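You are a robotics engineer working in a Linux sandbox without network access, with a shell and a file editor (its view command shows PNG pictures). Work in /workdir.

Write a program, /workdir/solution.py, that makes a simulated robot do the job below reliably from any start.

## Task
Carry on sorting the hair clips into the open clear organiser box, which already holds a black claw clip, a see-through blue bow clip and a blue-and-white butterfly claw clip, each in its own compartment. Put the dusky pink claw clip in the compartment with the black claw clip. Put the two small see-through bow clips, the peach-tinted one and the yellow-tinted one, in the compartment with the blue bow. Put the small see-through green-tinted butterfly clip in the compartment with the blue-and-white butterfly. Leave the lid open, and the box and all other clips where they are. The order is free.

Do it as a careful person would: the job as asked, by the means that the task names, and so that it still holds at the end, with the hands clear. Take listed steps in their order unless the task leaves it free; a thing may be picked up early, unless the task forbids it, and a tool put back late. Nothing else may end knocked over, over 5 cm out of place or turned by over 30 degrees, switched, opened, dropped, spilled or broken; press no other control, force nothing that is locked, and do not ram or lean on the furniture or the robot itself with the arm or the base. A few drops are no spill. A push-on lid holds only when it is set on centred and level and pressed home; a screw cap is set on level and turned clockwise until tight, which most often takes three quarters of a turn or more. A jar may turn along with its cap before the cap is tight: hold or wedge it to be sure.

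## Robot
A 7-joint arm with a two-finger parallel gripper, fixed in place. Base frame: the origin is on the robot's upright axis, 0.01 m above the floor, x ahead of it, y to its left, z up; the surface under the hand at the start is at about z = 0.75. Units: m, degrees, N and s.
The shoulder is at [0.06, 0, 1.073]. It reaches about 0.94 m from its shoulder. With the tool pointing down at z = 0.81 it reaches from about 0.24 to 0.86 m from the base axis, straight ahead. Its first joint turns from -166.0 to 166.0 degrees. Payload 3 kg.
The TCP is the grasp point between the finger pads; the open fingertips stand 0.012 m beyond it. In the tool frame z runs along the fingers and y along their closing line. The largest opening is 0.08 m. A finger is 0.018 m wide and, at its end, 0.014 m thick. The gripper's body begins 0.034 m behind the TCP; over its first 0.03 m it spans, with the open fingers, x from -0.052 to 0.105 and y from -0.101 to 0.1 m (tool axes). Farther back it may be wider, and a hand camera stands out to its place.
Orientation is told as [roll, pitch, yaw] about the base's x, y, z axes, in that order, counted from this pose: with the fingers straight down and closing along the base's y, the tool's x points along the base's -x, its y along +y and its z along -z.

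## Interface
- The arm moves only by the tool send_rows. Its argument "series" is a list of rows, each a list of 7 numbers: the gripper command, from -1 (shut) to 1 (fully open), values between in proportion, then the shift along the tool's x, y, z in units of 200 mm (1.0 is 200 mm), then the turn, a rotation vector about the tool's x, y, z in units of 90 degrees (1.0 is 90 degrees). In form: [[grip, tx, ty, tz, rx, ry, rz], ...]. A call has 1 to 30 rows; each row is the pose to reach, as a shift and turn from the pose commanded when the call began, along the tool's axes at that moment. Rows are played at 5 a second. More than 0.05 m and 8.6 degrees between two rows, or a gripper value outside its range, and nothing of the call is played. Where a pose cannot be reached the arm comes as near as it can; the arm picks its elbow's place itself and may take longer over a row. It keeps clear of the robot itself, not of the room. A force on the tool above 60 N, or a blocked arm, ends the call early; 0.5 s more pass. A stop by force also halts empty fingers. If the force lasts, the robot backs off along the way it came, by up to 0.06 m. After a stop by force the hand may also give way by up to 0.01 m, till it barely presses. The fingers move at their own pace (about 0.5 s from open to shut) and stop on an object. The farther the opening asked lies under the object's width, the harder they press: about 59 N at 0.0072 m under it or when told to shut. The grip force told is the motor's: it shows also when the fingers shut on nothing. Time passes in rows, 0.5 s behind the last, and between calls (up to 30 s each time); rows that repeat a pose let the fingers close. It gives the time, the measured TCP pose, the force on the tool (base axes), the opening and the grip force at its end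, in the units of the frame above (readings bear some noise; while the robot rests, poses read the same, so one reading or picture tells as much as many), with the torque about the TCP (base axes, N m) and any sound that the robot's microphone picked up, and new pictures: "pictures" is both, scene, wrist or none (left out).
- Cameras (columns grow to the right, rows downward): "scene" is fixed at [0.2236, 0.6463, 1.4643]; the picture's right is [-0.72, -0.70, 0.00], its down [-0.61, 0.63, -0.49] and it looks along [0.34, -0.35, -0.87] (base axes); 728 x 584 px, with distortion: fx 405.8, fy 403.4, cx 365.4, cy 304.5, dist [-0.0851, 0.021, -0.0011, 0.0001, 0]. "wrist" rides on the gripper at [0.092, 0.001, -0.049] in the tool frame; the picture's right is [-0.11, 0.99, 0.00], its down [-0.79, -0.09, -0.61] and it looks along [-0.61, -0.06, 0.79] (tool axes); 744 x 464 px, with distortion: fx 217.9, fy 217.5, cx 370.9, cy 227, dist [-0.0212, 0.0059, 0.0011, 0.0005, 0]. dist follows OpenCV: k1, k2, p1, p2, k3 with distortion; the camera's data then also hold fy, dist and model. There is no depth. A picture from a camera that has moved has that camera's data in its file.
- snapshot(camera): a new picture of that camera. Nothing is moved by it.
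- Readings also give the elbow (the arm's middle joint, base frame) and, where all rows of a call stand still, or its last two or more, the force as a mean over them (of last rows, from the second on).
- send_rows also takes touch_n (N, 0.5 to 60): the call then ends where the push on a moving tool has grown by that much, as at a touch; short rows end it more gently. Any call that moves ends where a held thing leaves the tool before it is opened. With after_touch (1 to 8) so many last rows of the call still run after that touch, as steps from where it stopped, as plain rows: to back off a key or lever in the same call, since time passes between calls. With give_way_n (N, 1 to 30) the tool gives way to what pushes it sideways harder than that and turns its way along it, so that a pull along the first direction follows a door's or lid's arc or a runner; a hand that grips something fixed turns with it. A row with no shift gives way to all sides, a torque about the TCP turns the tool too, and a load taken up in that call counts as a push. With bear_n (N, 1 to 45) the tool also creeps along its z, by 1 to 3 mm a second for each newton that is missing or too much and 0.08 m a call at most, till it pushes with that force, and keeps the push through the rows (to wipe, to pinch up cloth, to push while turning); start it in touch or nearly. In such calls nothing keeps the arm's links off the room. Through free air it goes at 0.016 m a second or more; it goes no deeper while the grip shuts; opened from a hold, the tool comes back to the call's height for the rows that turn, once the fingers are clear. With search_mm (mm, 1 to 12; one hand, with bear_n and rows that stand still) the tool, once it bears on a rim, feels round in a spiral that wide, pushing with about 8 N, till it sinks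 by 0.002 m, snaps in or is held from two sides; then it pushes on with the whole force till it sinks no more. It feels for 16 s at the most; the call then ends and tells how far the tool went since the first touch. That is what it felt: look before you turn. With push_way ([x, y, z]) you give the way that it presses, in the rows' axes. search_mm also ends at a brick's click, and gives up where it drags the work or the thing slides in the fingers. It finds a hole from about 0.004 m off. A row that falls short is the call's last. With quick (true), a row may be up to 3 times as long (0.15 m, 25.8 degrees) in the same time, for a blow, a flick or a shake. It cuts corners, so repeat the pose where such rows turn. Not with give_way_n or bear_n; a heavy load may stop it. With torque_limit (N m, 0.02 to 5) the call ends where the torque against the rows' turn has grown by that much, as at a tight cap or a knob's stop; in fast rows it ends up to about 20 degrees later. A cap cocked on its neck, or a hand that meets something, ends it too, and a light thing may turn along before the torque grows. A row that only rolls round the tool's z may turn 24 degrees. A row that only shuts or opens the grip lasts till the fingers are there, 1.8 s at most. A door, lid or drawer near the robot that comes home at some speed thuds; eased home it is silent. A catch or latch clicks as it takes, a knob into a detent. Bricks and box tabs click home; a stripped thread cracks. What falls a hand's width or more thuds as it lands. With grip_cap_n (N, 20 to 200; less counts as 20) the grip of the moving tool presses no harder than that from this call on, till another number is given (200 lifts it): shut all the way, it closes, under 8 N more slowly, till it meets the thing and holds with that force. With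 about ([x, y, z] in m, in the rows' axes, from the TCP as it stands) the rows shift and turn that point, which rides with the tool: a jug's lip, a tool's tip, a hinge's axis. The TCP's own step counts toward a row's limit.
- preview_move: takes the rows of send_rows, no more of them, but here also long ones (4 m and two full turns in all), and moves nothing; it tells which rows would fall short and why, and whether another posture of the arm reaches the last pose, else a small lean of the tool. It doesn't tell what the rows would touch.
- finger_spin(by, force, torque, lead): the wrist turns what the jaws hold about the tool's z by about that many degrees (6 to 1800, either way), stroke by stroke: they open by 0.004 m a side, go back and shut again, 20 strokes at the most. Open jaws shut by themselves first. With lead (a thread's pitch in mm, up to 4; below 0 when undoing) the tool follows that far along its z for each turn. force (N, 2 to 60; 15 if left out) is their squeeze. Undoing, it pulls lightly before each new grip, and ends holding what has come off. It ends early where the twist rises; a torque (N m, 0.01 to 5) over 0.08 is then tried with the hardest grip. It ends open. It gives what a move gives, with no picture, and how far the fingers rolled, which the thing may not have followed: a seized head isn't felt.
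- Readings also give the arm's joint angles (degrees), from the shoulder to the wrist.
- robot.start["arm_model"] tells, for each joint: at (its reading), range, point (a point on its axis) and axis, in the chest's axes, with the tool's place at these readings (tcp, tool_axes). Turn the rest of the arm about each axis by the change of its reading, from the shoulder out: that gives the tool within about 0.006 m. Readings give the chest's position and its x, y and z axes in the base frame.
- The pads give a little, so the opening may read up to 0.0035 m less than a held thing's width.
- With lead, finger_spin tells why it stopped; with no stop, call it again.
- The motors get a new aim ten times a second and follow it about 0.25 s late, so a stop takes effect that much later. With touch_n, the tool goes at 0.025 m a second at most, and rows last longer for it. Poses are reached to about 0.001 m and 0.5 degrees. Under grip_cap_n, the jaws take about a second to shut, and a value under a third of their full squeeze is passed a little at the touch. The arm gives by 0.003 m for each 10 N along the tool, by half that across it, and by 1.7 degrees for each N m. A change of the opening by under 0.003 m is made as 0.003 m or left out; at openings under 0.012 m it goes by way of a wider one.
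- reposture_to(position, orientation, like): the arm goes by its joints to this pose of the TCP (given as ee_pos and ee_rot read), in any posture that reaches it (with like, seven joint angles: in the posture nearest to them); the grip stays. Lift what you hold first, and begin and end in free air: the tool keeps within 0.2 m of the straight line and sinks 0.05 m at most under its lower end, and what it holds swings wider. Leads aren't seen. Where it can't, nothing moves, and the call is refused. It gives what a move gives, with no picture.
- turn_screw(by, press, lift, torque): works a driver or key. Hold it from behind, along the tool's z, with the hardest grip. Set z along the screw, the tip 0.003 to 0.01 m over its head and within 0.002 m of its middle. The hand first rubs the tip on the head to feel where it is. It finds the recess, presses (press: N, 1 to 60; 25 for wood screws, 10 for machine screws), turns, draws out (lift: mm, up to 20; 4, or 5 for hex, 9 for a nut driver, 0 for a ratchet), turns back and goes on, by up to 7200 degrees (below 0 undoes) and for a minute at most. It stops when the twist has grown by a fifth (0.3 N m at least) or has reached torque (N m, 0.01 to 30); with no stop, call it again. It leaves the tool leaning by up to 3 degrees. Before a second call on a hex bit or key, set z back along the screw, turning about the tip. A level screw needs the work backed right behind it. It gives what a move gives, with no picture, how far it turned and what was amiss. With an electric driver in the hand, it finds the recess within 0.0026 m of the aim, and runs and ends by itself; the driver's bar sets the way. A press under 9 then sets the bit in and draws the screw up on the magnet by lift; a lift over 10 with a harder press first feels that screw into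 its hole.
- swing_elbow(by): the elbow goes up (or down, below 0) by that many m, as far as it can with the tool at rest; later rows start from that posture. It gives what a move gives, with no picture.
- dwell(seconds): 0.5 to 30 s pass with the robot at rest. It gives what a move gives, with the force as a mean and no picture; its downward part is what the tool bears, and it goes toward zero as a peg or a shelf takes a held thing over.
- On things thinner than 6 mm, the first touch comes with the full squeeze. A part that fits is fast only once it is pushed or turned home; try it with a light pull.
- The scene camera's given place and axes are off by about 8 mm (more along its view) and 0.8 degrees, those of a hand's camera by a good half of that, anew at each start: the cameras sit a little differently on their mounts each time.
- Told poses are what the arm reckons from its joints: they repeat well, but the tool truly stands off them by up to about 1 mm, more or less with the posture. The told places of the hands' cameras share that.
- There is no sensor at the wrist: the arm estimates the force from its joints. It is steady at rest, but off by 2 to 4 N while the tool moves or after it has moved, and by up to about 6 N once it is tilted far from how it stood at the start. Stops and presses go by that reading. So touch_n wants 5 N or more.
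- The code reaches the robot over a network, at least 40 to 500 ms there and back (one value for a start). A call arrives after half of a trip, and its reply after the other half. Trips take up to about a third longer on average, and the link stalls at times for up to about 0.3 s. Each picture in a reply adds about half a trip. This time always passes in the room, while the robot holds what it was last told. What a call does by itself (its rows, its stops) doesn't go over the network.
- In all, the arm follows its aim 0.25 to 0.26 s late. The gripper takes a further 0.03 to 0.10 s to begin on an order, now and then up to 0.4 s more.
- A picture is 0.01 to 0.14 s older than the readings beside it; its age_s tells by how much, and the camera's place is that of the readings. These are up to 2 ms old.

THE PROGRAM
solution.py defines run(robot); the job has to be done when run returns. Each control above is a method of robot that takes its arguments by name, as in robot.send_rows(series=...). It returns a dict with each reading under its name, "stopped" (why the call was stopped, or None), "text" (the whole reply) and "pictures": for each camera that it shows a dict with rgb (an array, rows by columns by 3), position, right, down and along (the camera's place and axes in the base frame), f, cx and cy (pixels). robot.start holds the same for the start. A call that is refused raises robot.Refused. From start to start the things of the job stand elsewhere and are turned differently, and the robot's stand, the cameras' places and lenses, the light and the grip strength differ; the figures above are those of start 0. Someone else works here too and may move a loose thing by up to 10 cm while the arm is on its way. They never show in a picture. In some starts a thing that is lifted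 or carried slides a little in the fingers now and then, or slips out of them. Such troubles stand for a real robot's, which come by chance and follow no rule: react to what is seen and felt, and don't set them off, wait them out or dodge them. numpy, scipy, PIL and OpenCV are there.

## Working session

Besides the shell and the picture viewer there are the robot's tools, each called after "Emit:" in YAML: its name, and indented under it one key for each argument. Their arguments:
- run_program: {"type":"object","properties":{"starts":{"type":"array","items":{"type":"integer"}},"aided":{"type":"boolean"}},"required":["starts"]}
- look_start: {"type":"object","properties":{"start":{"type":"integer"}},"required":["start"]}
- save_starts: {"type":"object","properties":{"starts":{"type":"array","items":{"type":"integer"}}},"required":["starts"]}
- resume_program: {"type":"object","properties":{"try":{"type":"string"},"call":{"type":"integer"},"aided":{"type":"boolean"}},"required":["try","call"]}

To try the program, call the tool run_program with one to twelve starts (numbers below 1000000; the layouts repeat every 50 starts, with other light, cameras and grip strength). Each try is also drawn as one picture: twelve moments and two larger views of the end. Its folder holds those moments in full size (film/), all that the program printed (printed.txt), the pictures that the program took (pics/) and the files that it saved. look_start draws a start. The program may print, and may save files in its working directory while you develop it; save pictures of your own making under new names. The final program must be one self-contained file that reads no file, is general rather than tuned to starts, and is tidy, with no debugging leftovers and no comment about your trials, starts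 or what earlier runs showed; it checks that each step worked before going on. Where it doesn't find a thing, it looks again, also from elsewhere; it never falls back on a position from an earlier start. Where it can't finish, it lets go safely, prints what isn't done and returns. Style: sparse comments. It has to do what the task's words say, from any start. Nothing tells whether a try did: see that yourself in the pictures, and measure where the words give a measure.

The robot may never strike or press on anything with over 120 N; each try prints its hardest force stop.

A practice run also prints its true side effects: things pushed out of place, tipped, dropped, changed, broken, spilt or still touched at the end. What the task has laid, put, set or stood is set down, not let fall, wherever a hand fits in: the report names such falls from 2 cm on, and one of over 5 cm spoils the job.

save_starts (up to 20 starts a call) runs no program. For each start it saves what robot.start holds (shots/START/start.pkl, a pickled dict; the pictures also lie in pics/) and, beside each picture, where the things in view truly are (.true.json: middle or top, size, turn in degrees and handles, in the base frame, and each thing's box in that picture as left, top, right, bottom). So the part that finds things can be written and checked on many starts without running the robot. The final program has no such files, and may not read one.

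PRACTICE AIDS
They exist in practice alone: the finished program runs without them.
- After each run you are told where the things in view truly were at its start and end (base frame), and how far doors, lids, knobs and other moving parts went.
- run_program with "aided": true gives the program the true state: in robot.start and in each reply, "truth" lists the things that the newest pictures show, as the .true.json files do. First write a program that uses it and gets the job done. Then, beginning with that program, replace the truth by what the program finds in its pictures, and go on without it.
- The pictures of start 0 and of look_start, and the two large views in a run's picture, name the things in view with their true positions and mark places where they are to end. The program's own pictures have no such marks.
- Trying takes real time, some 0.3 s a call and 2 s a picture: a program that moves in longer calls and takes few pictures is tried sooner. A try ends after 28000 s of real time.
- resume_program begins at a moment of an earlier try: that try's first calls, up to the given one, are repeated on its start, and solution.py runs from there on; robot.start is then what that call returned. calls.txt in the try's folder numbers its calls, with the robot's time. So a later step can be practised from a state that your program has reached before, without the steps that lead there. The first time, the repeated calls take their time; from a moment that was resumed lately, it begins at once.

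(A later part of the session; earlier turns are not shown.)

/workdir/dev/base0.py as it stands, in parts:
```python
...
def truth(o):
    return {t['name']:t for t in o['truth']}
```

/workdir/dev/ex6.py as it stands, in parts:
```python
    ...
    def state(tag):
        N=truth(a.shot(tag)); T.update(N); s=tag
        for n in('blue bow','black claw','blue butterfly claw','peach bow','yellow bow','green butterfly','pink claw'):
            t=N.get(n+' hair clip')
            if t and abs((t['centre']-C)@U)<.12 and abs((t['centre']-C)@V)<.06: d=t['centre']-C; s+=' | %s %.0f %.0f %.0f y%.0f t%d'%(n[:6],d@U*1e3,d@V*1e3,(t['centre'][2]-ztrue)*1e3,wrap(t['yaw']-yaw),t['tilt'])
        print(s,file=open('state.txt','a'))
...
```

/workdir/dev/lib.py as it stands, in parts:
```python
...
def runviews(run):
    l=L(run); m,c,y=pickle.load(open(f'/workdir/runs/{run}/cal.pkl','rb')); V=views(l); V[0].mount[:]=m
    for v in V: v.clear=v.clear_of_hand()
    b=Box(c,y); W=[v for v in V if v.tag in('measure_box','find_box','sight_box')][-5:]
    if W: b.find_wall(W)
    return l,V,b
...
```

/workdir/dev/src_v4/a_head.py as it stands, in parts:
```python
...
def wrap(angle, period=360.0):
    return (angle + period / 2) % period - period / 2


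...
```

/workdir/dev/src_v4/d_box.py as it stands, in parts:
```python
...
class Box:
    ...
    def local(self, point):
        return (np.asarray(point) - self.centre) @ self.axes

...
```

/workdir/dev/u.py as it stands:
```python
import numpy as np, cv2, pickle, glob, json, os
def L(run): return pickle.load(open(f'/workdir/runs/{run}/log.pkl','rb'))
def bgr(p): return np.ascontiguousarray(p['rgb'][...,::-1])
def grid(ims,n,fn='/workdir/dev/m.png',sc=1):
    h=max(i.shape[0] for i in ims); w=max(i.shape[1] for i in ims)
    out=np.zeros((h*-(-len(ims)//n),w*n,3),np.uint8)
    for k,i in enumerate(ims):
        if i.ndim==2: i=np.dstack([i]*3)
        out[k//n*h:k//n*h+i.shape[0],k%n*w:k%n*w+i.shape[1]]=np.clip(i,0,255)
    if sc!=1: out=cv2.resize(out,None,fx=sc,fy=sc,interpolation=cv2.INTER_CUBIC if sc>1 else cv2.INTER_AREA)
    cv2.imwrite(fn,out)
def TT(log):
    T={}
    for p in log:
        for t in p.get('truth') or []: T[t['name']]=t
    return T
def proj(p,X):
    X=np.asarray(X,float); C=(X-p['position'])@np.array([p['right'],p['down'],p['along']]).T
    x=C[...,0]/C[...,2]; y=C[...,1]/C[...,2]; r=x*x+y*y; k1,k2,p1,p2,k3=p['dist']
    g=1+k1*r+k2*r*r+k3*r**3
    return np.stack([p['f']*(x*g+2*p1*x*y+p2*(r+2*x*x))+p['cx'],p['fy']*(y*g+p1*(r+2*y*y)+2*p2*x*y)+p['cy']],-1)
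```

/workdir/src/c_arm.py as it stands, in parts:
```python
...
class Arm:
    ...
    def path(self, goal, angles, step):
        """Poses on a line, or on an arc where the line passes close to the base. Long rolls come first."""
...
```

```bash
cd /workdir; for s in 251 253; do echo == $s; grep -E "SETBACK|shut|set down|placed|lowered| change |remeasure" runs/037_start$s/state.txt | grep -v "no room" | sed -E 's/ (bow|butterfly)//g; s/; the commanded pos?//; s/the force on the tool changed by as much as was asked//' | cut -c1-180 | head -27; done; grep -c remeasure runs/037_*/state.txt | tr '\n' ' '
```

```text
== 251
  78 p17 shut peach 0.0289 0.0279 | inhand [ 0. -0.  6.] y1 t0
  94 p19 lowered peach [0.0002 -0.0012 0.0201] 0.0289 None | inhand [1. 0. 6.] y0 t0 | clear -0 -3 29 y0 t0 | blue  -20 18 12 y-2 t0 | peach -18 -1 26 y90 t0
 108 p21 placed peach | clear 0 -3 29 y0 t0 | blue  -19 18 12 y-2 t0 | peach -18 -10 11 y81 t0
 108 p22 change 0.753
 131 p24 shut green 0.0308 0.0299 | inhand [-1.  0.  6.] y1 t0
 144 p26 lowered green [0.0004 -0.0118 0.0380] 0.0308 None | inhand [-0.  0.  6.] y1 t0 | clear 0 -3 29 y0 t0 | blue  -19 18 12 y-2 t0 | green 56 -12 44 y-89 t0
 158 p28 placed green | clear -0 -3 29 y0 t0 | blue  -20 18 12 y-2 t1 | green 64 -23 10 y-88 t41
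 158 p29 change 0.5866
 180 p31 shut yellow 0.0312 0.0309 | inhand [-0.  0.  6.] y1 t0
 193 p33 lowered yellow [-0.0007 -0.0057 0.0287] 0.0312 None | inhand [-1.  0.  6.] y0 t0 | clear 0 -3 29 y0 t0 | blue  -19 18 12 y-2 t1 | yello -21 -6 35 y-90 t0
 207 p35 placed yellow | clear 0 -2 29 y0 t0 | blue  -19 18 12 y-2 t1 | yello -9 -9 18 y-68 t99
 207 p36 change 0.8177
 229 p40 shut pink claw 0.0359 0.03556 | inhand [ 2. -1. 27.] y-0 t104
 243 p42 lowered pink claw [0.0010 -0.0073 0.0341] 0.0359 None | inhand [ 2. -1. 26.] y0 t104 | clear 1 -3 29 y0 t0 | blue  -20 28 16 y-25 t41 | pink  -91 -7 20 y90 t104
 258 p44 placed pink claw | clear -1 -3 29 y1 t0 | blue  -21 27 16 y-25 t41 | pink  -93 -6 10 y90 t104
 258 p45 change 0.8811
== 253
  71 p17 shut peach 0.0289 0.0279 | inhand [ 1. -0.  6.] y-0 t0
  84 p19 lowered peach [-0.0009 -0.0021 0.0204] 0.0289 None | inhand [2. 1. 7.] y-0 t0 | clear 1 -3 26 y-0 t0 | blue  -19 18 9 y-3 t0 | peach -18 -3 25 y90 t0
  99 p21 placed peach | clear 1 -3 26 y-0 t0 | blue  -19 18 9 y-3 t0 | peach -16 -10 8 y96 t0
  99 p22 change 0.7856
 119 p24 shut green 0.0205 0.02018 | inhand [-0. -1.  6.] y-1 t0
 131 p27 placed green | clear 1 -3 26 y-0 t0 | blue  -19 18 9 y-3 t1 | green 62 -15 15 y-102 t61
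 131 p28 change 0.5559
 134 p28 SETBACK the clip does not show in its compartment [0.0564 -0.1105 0.0839]
 159 p32 shut yellow 0.0313 0.0309 | inhand [ 0. -1.  7.] y-2 t0
 164 p33 SETBACK the clip has slipped out [-0.0241 -0.1175 0.0494]
 733 p177 shut pink claw 0.0359 0.03786 | inhand [ 1. -1. 27.] y3 t104
 747 p179 lowered pink claw [-0.0004 -0.0079 0.0335] 0.0359 None | inhand [ 1. -1. 28.] y4 t104 | clear -0 -3 26 y-0 t0 | blue  -20 18 12 y-3 t16 | pink  -93 -7 18 y94 t104
 763 p181 placed pink claw | clear 0 -3 26 y0 t0 | blue  -19 18 14 y-8 t27 | pink  -91 -8 8 y85 t104
 763 p182 change 0.8089
runs/037_start213/state.txt:0 runs/037_start219/state.txt:0 runs/037_start228/state.txt:0 runs/037_start250/state.txt:0 runs/037_start251/state.txt:0 runs/037_start252/state.txt:0 runs/037_start253/state.txt:0 runs/037_start254/state.txt:0 runs/037_start255/state.txt:0 runs/037_start256/state.txt:0 runs/037_start257/state.txt:1 runs/037_start258/state.txt:0 
```

```bash
cd /workdir && cat > dev/t52.py <<'E'
import glob,re,collections
C=collections.defaultdict(list)
for f in sorted(glob.glob('/workdir/runs/0[1-9]*/state.txt')):
    run=f.split('/')[-2]
    if int(run[:3]) in (27,28,29,33,34) or int(run[:3])<13: continue
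    n=0; first=None; last=None; prev=None
    for l in open(f):
        m=re.search(r'(lowered|placed) (\w+).*\| blue +(-?\d+) (-?\d+) (-?\d+) y(-?\d+) t(\d+)',l)
        if not m: continue
        if m[1]=='placed' and m[2] in('peach','yellow'): n+=1
        t=int(m[7]); last=(int(m[4]),int(m[6]),t)
        if first is None and t>10: first=(m[1],{'peach':'bow','yellow':'bow'}.get(m[2],m[2]),n); at=last
    if last: C[first].append((run,at if first else None,last))
for k,v in sorted(C.items(),key=str):
    print(k,len(v),'tilts',dict(collections.Counter(x[2][2] for x in v)),[x for x in v if x[2][2]>33])
E
python3 dev/t52.py
```

```text
('lowered', 'bow', 1) 5 tilts {27: 3, 32: 1, 28: 1} []
('lowered', 'bow', 2) 1 tilts {27: 1} []
('lowered', 'green', 1) 2 tilts {28: 1, 27: 1} []
('lowered', 'green', 2) 1 tilts {32: 1} []
('lowered', 'pink', 1) 3 tilts {16: 1, 27: 2} []
('lowered', 'pink', 2) 6 tilts {27: 3, 28: 2, 41: 1} [('037_start251', (28, -25, 41), (27, -25, 41))]
('placed', '0', 0) 5 tilts {28: 2, 27: 3} []
('placed', '0', 1) 3 tilts {27: 2, 30: 1} []
('placed', 'bow', 1) 19 tilts {27: 12, 28: 5, 29: 2} []
('placed', 'bow', 2) 24 tilts {27: 15, 28: 7, 29: 1, 31: 1} []
('placed', 'green', 1) 11 tilts {27: 8, 28: 3} []
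('placed', 'green', 2) 12 tilts {16: 1, 27: 7, 30: 1, 31: 1, 28: 2} []
('placed', 'pink', 1) 1 tilts {27: 1} []
('placed', 'pink', 2) 15 tilts {31: 3, 41: 2, 27: 5, 28: 1, 30: 2, 40: 1, 32: 1} [('017_start128', (25, -26, 41), (25, -26, 41)), ('024_start128', (25, -52, 40), (25, -52, 40)), ('026_start211', (27, -24, 41), (27, -24, 41))]
None 2 tilts {1: 1, 0: 1} []
```

```bash
cd /workdir && cat >> dev/t52.py <<'E'
S=collections.defaultdict(list)
for k,v in C.items():
    for r,at,last in v: S[int(r.split('start')[1])].append((r[:3],(k[1][0]+str(k[2]) if k else '-')+('!' if last[2]>33 else '')))
print({s:' '.join(x[1] for x in sorted(v)) for s,v in sorted(S.items()) if len(v)>1 or v[0][1][0] in 'p-'})
E
python3 dev/t52.py | tail -1; awk '$1>228 && $1<259' runs/037_start251/moves.txt | sed -E 's/\[[^]]*,[^]]*,[^]]*,[^]]*,[^]]*\]//' | cut -c1-130; python3 - <<'E'
import sys; sys.path.insert(0,'/workdir/dev')
from lib import *
l,V,b=runviews('037_start251')
for k in (2,41,42,44):
    for n in ('black claw hair clip','black claw hair clip jaw','pink claw hair clip','pink claw hair clip jaw','blue bow hair clip'):
        t=V[k].truth.get(n)
        if t and (k!=2 or 'pink' not in n): print(k,n,np.round(b.local(t['centre'])*1e3),t.get('size'),t.get('yaw') and round(wrap(t['yaw']-b.yaw)),t.get('tilt'))
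E
```

```text
{0: 'g2 p2', 12: 'p2', 13: 'p1 - g1', 22: 'b1 g2', 52: 'p2', 53: 'p2', 55: 'b1 g1', 58: '01 g1 b1', 60: 'g2 b2 p2', 62: 'p1 b1', 69: 'p2', 73: 'p2', 77: 'p2', 101: '- b2 b2 00', 104: 'b2 g1 00', 107: 'b1 p2 g1 b1', 114: 'b1 g2 g1', 117: 'p2 b1', 118: 'b1 b1 b2', 121: 'b2 b2', 124: 'p2 00', 125: 'p2 p2', 128: 'p2! b2 p2! b2 b2', 129: 'p2 g1 00', 163: '01 b2', 202: 'b1 00', 211: 'p2!', 213: 'b2 g2 g2', 215: 'p2', 217: 'p2', 219: 'b1 b1', 224: 'p1', 228: 'g1 b2', 251: 'p2!', 253: 'p1', 257: 'p2'}
229.4 6 [0.6647, 0.3088, 0.7941] 0.0359 [-0.4, -0.1, 1.0]  None None
231.3 4 [0.6646, 0.3085, 0.8302] 0.0359 [-0.3, 1.7, -0.2]  None None
232.8 3 [0.6726, 0.2379, 0.8322] 0.0359 [-2.2, 0.2, -0.8]  None None
233.9 2 [0.673, 0.2379, 0.855] 0.0359 [-0.1, 0.1, -2.5]  None None
235.5 4 [0.7739, 0.2178, 0.8578] 0.0359 [0.3, 1.6, -0.7]  None None
237.4 1 [0.7737, 0.2175, 0.8564] 0.0359 [0.7, 0.5, -0.5]  None None
243.4 26 [0.7729, 0.2159, 0.8063] 0.0359 [-1.3, -0.2, 0.1]  None None
245.1 3 [0.7729, 0.2163, 0.8062] 0.0386 [-1.2, 1.2, -1.2]  None None
246.0 1 [0.7727, 0.2164, 0.8122] 0.0386 [-1.4, 0.6, -0.5]  None None
248.9 6 [0.7728, 0.2163, 0.8121] 0.0 [-1.5, 0.7, -0.3]  None None
250.5 3 [0.7728, 0.2163, 0.8121] 0.039 [-1.4, 0.7, -0.2]  None None
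252.2 5 [0.7722, 0.216, 0.8564] 0.039 [-0.3, 1.1, -0.1]  None None
255.1 6 [0.7723, 0.2163, 0.8564] 0.0 [-0.3, 1.2, -0.1]  None None
256.6 3 [0.7723, 0.2163, 0.8564] 0.03 [-0.3, 1.2, 0.0]  None None
257.6 1 [0.7735, 0.2166, 0.8565] 0.03 [-0.9, 1.0, -0.1]  None None
2 black claw hair clip [-95.  21.  10.] [0.03, 0.011, 0.029] -3 97
2 black claw hair clip jaw [-95.  23.  19.] None None None
2 blue bow hair clip [-20.  19.  12.] [0.041, 0.03, 0.011] -2 0
41 black claw hair clip [-95.  21.  10.] [0.03, 0.011, 0.029] -3 97
41 black claw hair clip jaw [-95.  23.  19.] None None None
41 pink claw hair clip [-94.  -6.  71.] [0.037, 0.016, 0.032] 90 104
41 pink claw hair clip jaw [-97.  -6.  84.] None None None
41 blue bow hair clip [-20.  19.  12.] [0.041, 0.03, 0.011] -2 1
42 black claw hair clip [-94.  27.  10.] [0.03, 0.011, 0.029] 0 97
42 black claw hair clip jaw [-94.  29.  19.] None None None
42 pink claw hair clip [-92.  -6.  20.] [0.037, 0.016, 0.032] 90 104
42 pink claw hair clip jaw [-95.  -7.  33.] None None None
42 blue bow hair clip [-21.  28.  16.] [0.041, 0.03, 0.011] -25 41
44 black claw hair clip [-94.  27.  10.] [0.03, 0.011, 0.029] 0 97
44 black claw hair clip jaw [-94.  29.  19.] None None None
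44 pink claw hair clip [-93.  -6.  10.] [0.037, 0.016, 0.032] 90 104
44 pink claw hair clip jaw [-96.  -7.  24.] None None None
44 blue bow hair clip [-21.  27.  16.] [0.041, 0.03, 0.011] -25 41
```

```bash
cd /workdir && ls && cat build.sh && wc -l src/*
```

```text
build.sh
dev
pics
runs
shots
solution.py
src
start0
#!/bin/bash
# ./build.sh dev [extra.py] | final
cd /workdir
if [ "$1" = final ]; then cat src/*.py | grep -v '^ *trace(' > solution.py; else cat src/*.py dev/tail.py $2 > solution.py; fi
python3 -c "import solution" && wc -l solution.py; date
   71 src/a_head.py
  116 src/b_view.py
  144 src/c_arm.py
  157 src/d_box.py
  233 src/e_clips.py
  115 src/f_plan.py
  416 src/g_job.py
 1252 total
```

```bash
cd /workdir && cat src/g_*.py
```

```text
# ---------------------------------------------------------------- the job

Lead = collections.namedtuple("Lead", "place names trust")
Slot = collections.namedtuple("Slot", "middle end along low high hang lean")
LAST_RESORT, POSSIBLE, LIKELY, NEW_THING = range(4)
RELEASE_HEIGHTS = {CLAW: 0.034, BUTTERFLY: 0.038}
# Ways into a compartment, as shift and twist. A claw that lay on its other side slants the other way.
ENTRIES = [(0.0, 0), (0.003, 0), (-0.003, 0), (0.0, -14), (0.003, -14), (-0.003, -14), (0.006, 0), (-0.006, 0)]


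class Job:
    def __init__(self, robot):
        self.arm = Arm(robot)
        self.left = [*BOWS, BUTTERFLY, CLAW]
        self.box = self.homes = self.floors = self.pile = self.pile_views = self.in_hand = self.taken_from = None
        self.box_untouched, self.wedged = True, False
        self.failed_grasps = []

    def level(self, place, height):
        return at_height(place, self.box.centre[2] + height)

    def sight_box(self, distance, way):
        view = self.arm.look_from(polar(distance, way, 1.0), 0)
        centre, yaw = search_box([view], polar(distance + 0.1, way, 0), 0.4, DESK_HEIGHTS[2:7:2],
                                 way - 90 + np.arange(-54, 55, 3))
        box, share = Box(centre, yaw).settled([view], height_known=False)
        trace("sweep", way, box.centre, box.yaw, share)
        return box, share, view

    def find_box(self):
        for distance, ways, least in ((0.62, (15, 45, -15), 0.55),
                                      (0.56, (-30, 0, 30, 60), 0.45),
                                      (0.66, (100, 75, 50, 25, 0, -25, -50, -75, -100), 0.4)):
            for way in ways:
                box, share, view = self.sight_box(distance, way)
                if 0.3 < share <= least:
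                    box, share, view = self.sight_box(distance, np.clip(bearing(box.centre), -100, 100))
                if share > least and self.measure_box(box, view):
                    return
        raise GiveUp("the box was not found")

    def box_views(self, centre, spins):
        above = at_height(centre, DESK_HEIGHTS.mean() + 0.14)
        return [self.arm.look_from(above - 0.03 * tool_axes(above, spin)[:, 0], spin) for spin in spins]

    def measure_box(self, rough, overview):
        """Looks from four sides, which also tells how the camera really sits on the hand."""
        arm, views = self.arm, self.box_views(rough.centre, (-90, 0, 90, 180))
        for _ in range(2):
            pads = pad_corners(views)
            fit_mount(views[0], pads)
        for view in views:
            view.clear = view.clear_of_hand()
        box = Box(*search_box(views, rough.centre, 0.2, DESK_HEIGHTS, rough.yaw + np.arange(-3, 4, 1.5)))
        box, share = box.fitted(views, pads)[0].settled(views)[0].fitted(views, pads)
        homes = read_homes(views, box)
        trace("box", box.centre, box.yaw, share, arm.mount)
        if share < 0.55 or not homes:
            arm.mount[:] = 0
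            return False
        box.find_wall(views + [overview])
        trace("wall", box.wall_yaw - box.yaw)
        self.box, self.homes = box, homes
        return True

    def look_from(self, place, spin):
        return self.arm.look_from(place - self.box.axes[:, 1] * max(0.125 - self.box.wall_gap(place), 0), spin)

    def two_views(self, place, height, back=0.0):
        """Pictures from opposite sides, with the hand drawn back toward the camera's side by so much."""
        views = {spin: self.look_from(self.level(place, height) + back * tool_axes(place, spin)[:, 0], spin)
                 for spin in ((90, -90) if self.arm.angles[0] > 0 else (-90, 90))}
        return [views[90], views[-90]]

    def may_lie_at(self, place):
        on_desk = self.box.gap(place) > 0.002 and self.box.wall_gap(place) > 0.04 and self.box.local(place)[0] < 0.19
        return on_desk and 0.27 < radius(place) < 0.94 and apart(place, self.box.centre) < 0.57

    def leads_in(self, views):
        leads = []
        for likeness, solid, place in sorted((spot for view in views for spot in spots(view, self.box.centre[2])),
                                             key=lambda spot: 2 * max(apart(spot[2], self.box.centre), 0.42) - spot[0]):
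            if likeness > 0.25 and self.may_lie_at(place) and all(apart(place, lead.place) > 0.022 for lead in leads):
                leads.append(Lead(place, [CLAW] if solid else list(WINGS), LIKELY if likeness > 0.5 else POSSIBLE))
                trace("lead", likeness, solid, place)
        return leads

    def survey(self, stations):
        way = bearing(self.box.centre)
        return self.leads_in([self.look_from(self.level(polar(distance, way + swing, 0), 0.19), spin)
                              for distance, swing, spin in stations])

    def new_in_pile(self):
        places = new_things(self.pile_views, self.two_views(self.pile, 0.13, 0.03), self.pile)
        return [place for place in places if self.may_lie_at(place)]

    def look_around(self, lead):
        """Leads for a clip that is no longer where it was: new things in the pile, lone things, any clutter."""
        leads, known = [], len(lead.names) == 1
        if known and apart(lead.place, self.pile) < 0.25:
            leads += [Lead(place, lead.names, POSSIBLE) for place in self.new_in_pile()[:4]]
        views = self.two_views(lead.place, 0.17, 0.03)
        leads += [new._replace(trust=POSSIBLE) for new in self.leads_in(views) if apart(new.place, lead.place) < 0.2]
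        sheet = Sheet(self.level(lead.place, WING_HEIGHT), 0.2, 0.002)
        crowded = ndimage.uniform_filter(np.float32(clutter(views, sheet, self.box.centre[2]) > 0), 25) > 0.08
        places = sorted(sheet.points()[::25, ::25][crowded[::25, ::25]], key=lambda place: apart(place, lead.place))
        return leads + [Lead(place, lead.names, LAST_RESORT) for place in places
                        if known and apart(place, lead.place) < 0.14 and self.may_lie_at(place)]

    def searches(self):
        """Ever more thorough ones. Last, what is new in the pile may pass with a poor match."""
        for stations in SURVEYS:
            yield functools.partial(self.survey, stations)
        for name in list(self.left):
            yield functools.partial(self.look_around, Lead(self.pile, [name], LIKELY))
        yield lambda: [Lead(place, list(WINGS), NEW_THING) for place in self.new_in_pile()[:2]]

    def inspect(self, lead):
        """The clip that lies at the lead, or None, and the pictures of it."""
        views, desk = self.two_views(lead.place, HOVER), self.box.centre[2]
        if CLAW in lead.names:
            clip = measure_claw(views, lead.place, desk)
            if clip:
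                views = [view for view in views if not self.box.hides(clip.middle, view)]
                views += self.views_from_above(clip.middle)
                clip = measure_claw(views, clip.middle, desk)
            return clip, views
        if lead.trust == NEW_THING:
            clip, margin = max((match_wings(views, lead.place, desk + raised, self.left, 0.014)
                                for raised in (0.0, 0.003, 0.006, 0.009)), key=lambda match: match[1])
            return clip if margin > -0.1 else None, views
        clip, margin = match_wings(views, lead.place, desk, self.left, 0.04)
        return clip if margin > 0 else None, views

    def views_from_above(self, place):
        return self.two_views(place, HOVER + 0.01, -0.06)

    def pick(self, clip, grasp):
        arm = self.arm
        leeway = (0.004 if clip.name == CLAW else 0.0025) + 0.0015 * len(self.failed_grasps)
        self.failed_grasps.append(grasp)
        arm.opening = grasp.opening
        arm.move(self.level(grasp.tcp, HOVER + headroom(grasp.angles) / 2), grasp.angles)
        arm.move(grasp.tcp + 0.026 * UP, grasp.angles, step=0.015)
        arm.feel(grasp.tcp - (0.0 if clip.name == CLAW else 0.006) * UP, grasp.angles)
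        trace("down", clip.name, arm.tcp - grasp.tcp)
        if arm.tcp[2] > grasp.tcp[2] + 0.002 + leeway:
            raise Setback("the fingers met something on the way down")
        arm.jaws(0)
        trace("shut", clip.name, arm.width, grasp.width, peek=clip.name)
        if not arm.holding():
            raise Setback("the fingers shut on nothing")
        if grasp.square and abs(arm.width - grasp.width) > leeway or arm.width > grasp.width + 0.002 + leeway:
            arm.jaws(grasp.opening)
            raise Setback("the clip does not sit right in the fingers")
        self.in_hand, self.taken_from, self.wedged = clip.name, grasp._replace(tcp=arm.tcp), False
        arm.rise(grasp.tcp[2] + CARRY, step=0.01)
        self.check_hold()

    def check_hold(self):
        if not self.arm.holding():
            raise Slip

    def let_go(self, opening, z):
        """Opens, rises, and shuts again: a wing can wedge in a pad's groove and come along."""
        self.arm.jaws(opening)
        self.arm.rise(z, step=0.01)
        self.arm.jaws(0)
        self.wedged = self.arm.holding()

    def carry(self, goal, angles):
        """Keeps low and passes in front of the box, so that nothing can fall into a wrong compartment."""
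        arm = self.arm
        for place, spin in ((arm.tcp, arm.angles[0]), (goal, angles[0])):
            u, v, h = self.box.local(place)
            if v > FRONT + 0.005:
                corner = self.box.point([1.1 * u, FRONT, h])
                arm.move(corner, upright(corner, spin), step=0.03)
        arm.move(goal, angles, step=0.03)
        self.check_hold()

    def lift_clear(self):
        self.arm.rise(self.box.centre[2] + HOVER + min(headroom(self.arm.angles), 0.03))
        self.arm.opening = 0.08

    def set_down(self, place, angles):
        """A clip that was taken up with another lean hangs lower at one end, so it is let go higher."""
        arm, grasp = self.arm, self.taken_from
        dip = 0.024 * np.sin(np.radians(abs(grasp.angles[1] - angles[1])))
        arm.feel(at_height(place, grasp.tcp[2] + 0.002 + dip), angles)
        trace("set down", arm.tcp - grasp.tcp, arm.width, arm.stopped)
        self.let_go(max(arm.width, grasp.width) + 0.01, arm.tcp[2] + CARRY)
        if self.wedged:
            self.put_in(self.in_hand)
        self.lift_clear()

    def shift(self, place):
        angles = np.minimum(self.taken_from.angles, [360, 25, 90])
        self.arm.move(at_height(place, self.arm.tcp[2]), angles, step=0.015)
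        self.set_down(place, angles)

    def remeasure_box(self):
        old = self.box
        views = self.box_views(old.centre, (180, 90, 0))
        found = search_box(views, old.centre, 0.25, old.centre[2:], old.yaw + np.arange(-30, 31, 1.5))
        box, share = max(old.fitted(views), Box(*found).settled(views), key=lambda fit: fit[1])
        trace("remeasure", old.local(box.centre), box.yaw - old.yaw, share)
        if share < 0.45:
            raise Setback("the box is not where it was")
        self.box = Box(box.centre, box.yaw, old.wall_yaw)

    def box_is_in_place(self, view):
        """One picture may trim the box's place, but is not trusted with a larger change."""
        old = self.box
        box, share = old.nudged(view)
        trace("refit", old.local(box.centre), box.yaw - old.yaw, share)
        if share < 0.4 or apart(box.centre, old.centre) > 0.003:
            return False
        weight = 1.0 if share > 0.85 else 0.3
        self.box = Box(self.level(old.centre + weight * (box.centre - old.centre), 0),
                       old.yaw + weight * (box.yaw - old.yaw), old.wall_yaw)
        return True

    def slot_for(self, name):
        """The fingers let go at the compartment's free end, with their tips just over what already lies there."""
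        middle, end = self.homes[name]
        height = RELEASE_HEIGHTS.get(name, 0.02 if self.box_untouched else 0.029)
        hang = TIP + (CLAW_GRIP if name == CLAW else 0.0)
        lean = least_lean(self.box.point([middle, 0, height + TIP]))
        along = end * min(release_offset(self.arm.width, height, lean), 0.013)
        return Slot(middle, end, along, height + TIP, RIM + hang + (0.018 if self.wedged else 0.008), hang, lean)

    def box_pose(self, u, v, h, lean, twist=0.0):
        """A pose in the box's frame at which the fingers close along the compartments."""
        place = self.box.point([u, v, h])
        return place, np.array([90 + wrap(self.box.yaw - bearing(place) - 90, 180) + twist, lean, 0.0])

    def hover_over(self, slot):
        self.arm.move(*self.box_pose(slot.middle, slot.along, slot.high, slot.lean), step=0.03)
        return self.arm.look()

    def look_in(self, slot):
        """Brings the hand over the compartment, and gives a picture of the floor at its free end."""
        view = self.hover_over(slot)
        if not self.box_is_in_place(view):
            self.remeasure_box()
            view = self.hover_over(slot)
        floor = Sheet(self.box.point([slot.middle, 0.016 * slot.end, WING_HEIGHT]), 0.05, 0.001, self.box.yaw)
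        return view.sample(floor.points())

    def floor_of(self, slot):
        self.arm.rise(self.box.centre[2] + slot.high - 0.002)
        self.arm.jaws(0.03)
        return self.look_in(slot)

    def lower_into(self, slot, least_depth):
        arm = self.arm
        for aside, twist in ENTRIES:
            arm.move(*self.box_pose(slot.middle + aside, slot.along, slot.high, slot.lean, twist), step=0.01)
            self.check_hold()
            arm.feel(*self.box_pose(slot.middle + aside, slot.along, slot.low, slot.lean, twist))
            trace("lowered", self.in_hand, self.box.local(arm.tcp) - [slot.middle, 0, TIP], arm.width, arm.stopped, peek=self.in_hand)
            if DIVIDER_TOP + slot.hang - self.box.local(arm.tcp)[2] > least_depth or not arm.holding():
                return
            arm.rise(self.box.centre[2] + slot.high)
        self.remeasure_box()
        raise Setback("the clip does not go in")

    def release(self, slot):
        """A clip that clings is noticed while the hand is still low, and a wide opening there mostly frees it."""
        arm, desk, opening = self.arm, self.box.centre[2], self.arm.width + 0.0033
        low = max(arm.tcp[2] - desk + 0.006, 0.048)
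        self.let_go(opening, desk + low)
        if self.wedged:
            arm.move(*self.box_pose(slot.middle, 0.0, low, slot.lean), step=0.004)
            self.let_go(0.05, desk + low)
            trace("placed", "wide", arm.width, peek=self.in_hand)
        self.let_go(opening, desk + slot.high)

    def strip_off(self, slot, height, turned):
        """Levers a wedged clip loose on the front rim, takes it down on the inner finger and flicks it off."""
        arm, lean = self.arm, least_lean(self.box.point([slot.middle, -0.061, TIP]))

        def pose(v, h):
            place, angles = self.box_pose(slot.middle, v, h, lean)
            return place, angles - [turned, 0, 0]

        arm.move(*pose(-0.073, HOVER))
        arm.jaws(0.058)
        for v in (-0.073, -0.061):
            arm.move(*pose(v, height), step=0.002, touch_n=25)
        arm.feel(*pose(-0.061, 0.034))
        trace("lowered", self.box.local(arm.tcp), arm.stopped, peek=self.in_hand)
        arm.jaws(0.07)
        arm.jaws(0.058)
        self.let_go(0.07, self.box.centre[2] + HOVER)
        trace("placed", arm.width, peek=self.in_hand)

    def leave_in(self, slot):
        floor = self.look_in(slot)
        self.check_hold()
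        self.floors[slot.middle] = floor
        if not self.wedged:
            self.lower_into(slot, 0.02 if self.in_hand == CLAW else 0.01)
            self.release(slot)
        for height, turned in itertools.product((0.049, 0.044, 0.039), (0, 180)):
            if self.wedged:
                self.look_in(slot)
                self.strip_off(slot, height, turned)
        if self.wedged:
            raise GiveUp("a clip stays wedged in a pad")

    def put_in(self, name):
        arm, slot = self.arm, self.slot_for(name)
        self.carry(*self.box_pose(slot.middle, FRONT, slot.hang + CARRY, slot.lean))
        arm.rise(self.box.centre[2] + slot.high)
        self.box_untouched = False
        with contextlib.suppress(Slip):
            self.leave_in(slot)
        before, self.floors[slot.middle] = self.floors[slot.middle], self.floor_of(slot)
        change = difference(before, self.floors[slot.middle])[26:75, 42:59].max()
        trace("placed", name, peek=name)
        trace("change", change)
        self.lift_clear()
        if change < 0.57:
            arm.move(*self.box_pose(slot.middle, FRONT, max(slot.high, HOVER), slot.lean))
            raise Setback("the clip does not show in its compartment")
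        self.left.remove(name)
        self.failed_grasps.clear()

    def fetch(self, clip, views):
        """Puts the clip away or, where the hand can't take it squarely, on a better place: a new lead."""
        grasp, closeness = choose_grasp(clip, self.box, views, self.failed_grasps)
        if closeness > 0.05 and len(views) == 2:
            grasp, _ = choose_grasp(clip, self.box, views + self.views_from_above(clip.middle), self.failed_grasps)
        if grasp.square:
            self.pick(clip, grasp)
            self.put_in(clip.name)
            return []
        place = open_place(clip.middle, self.box, self.two_views(clip.middle, 0.2, 0.05))
        self.pick(clip, grasp)
        self.shift(place)
        self.failed_grasps.pop()
        return [Lead(place, [clip.name], LIKELY)]

    def follow(self, lead):
        """Deals with one lead, and returns the leads that come of it."""
        still_open = []
        try:
            clip, views = self.inspect(lead)
            if clip is None:
                return self.look_around(lead) if lead.trust >= LIKELY else []
            still_open = [] if clip.name in lead.names else [lead]
            can_wait = clip.name == BUTTERFLY and self.box_untouched and len(lead.names) > 1
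            lead = Lead(clip.middle, [clip.name], max(lead.trust, LIKELY))
            return [lead] if can_wait else self.fetch(clip, views) + still_open
        except Setback as setback:
            self.recover(setback)
            return still_open if isinstance(setback, DeadEnd) else [lead._replace(place=self.arm.tcp)] + still_open

    def recover(self, setback):
        print("Trying again:", setback)
        trace("SETBACK", setback, self.box.local(self.arm.tcp))
        self.free_hand()

    def free_hand(self):
        """Puts back what is still held, and lifts the hand clear."""
        arm, grasp = self.arm, self.taken_from
        with contextlib.suppress(Setback):
            if arm.holding():
                arm.rise(self.box.centre[2] + HOVER + 0.005)
                self.carry(grasp.tcp + CARRY * UP, grasp.angles)
                self.set_down(grasp.tcp, grasp.angles)
        with contextlib.suppress(Setback):
            self.lift_clear()

    def urgency(self, lead):
        """A bow goes in first, while the hand can reach deepest into its compartment."""
        return lead.trust == LAST_RESORT, min(self.left.index(name) for name in lead.names if name in self.left)

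    def work_off(self, leads):
        for _ in range(60):
            leads = sorted((lead for lead in leads if set(lead.names) & set(self.left)), key=self.urgency)
            if not leads:
                return
            leads = self.follow(leads[0]) + leads[1:]

    def do(self):
        self.find_box()
        self.arm.jaws(0.03)
        self.floors = {slot.middle: self.look_in(slot) for slot in map(self.slot_for, (CLAW, BOWS[0], BUTTERFLY))}
        self.lift_clear()
        self.pile = self.box.point([0.01, FRONT - 0.025, WING_HEIGHT])
        self.pile_views = self.two_views(self.pile, 0.13, 0.03)
        for search in self.searches():
            try:
                self.work_off(search())
            except Setback as setback:
                self.recover(setback)
            if not self.left:
                return


def run(robot):
    job = Job(robot)
    try:
        job.do()
    except (GiveUp, Setback, robot.Refused) as reason:
        print("Stopping:", reason)
    if job.box:
        with contextlib.suppress(GiveUp, Setback, robot.Refused):
            job.free_hand()
            job.arm.rise(job.box.centre[2] + 0.2)
    for name in job.left:
        print(f"Not done: the {name} clip was not seen to end in its compartment.")
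```

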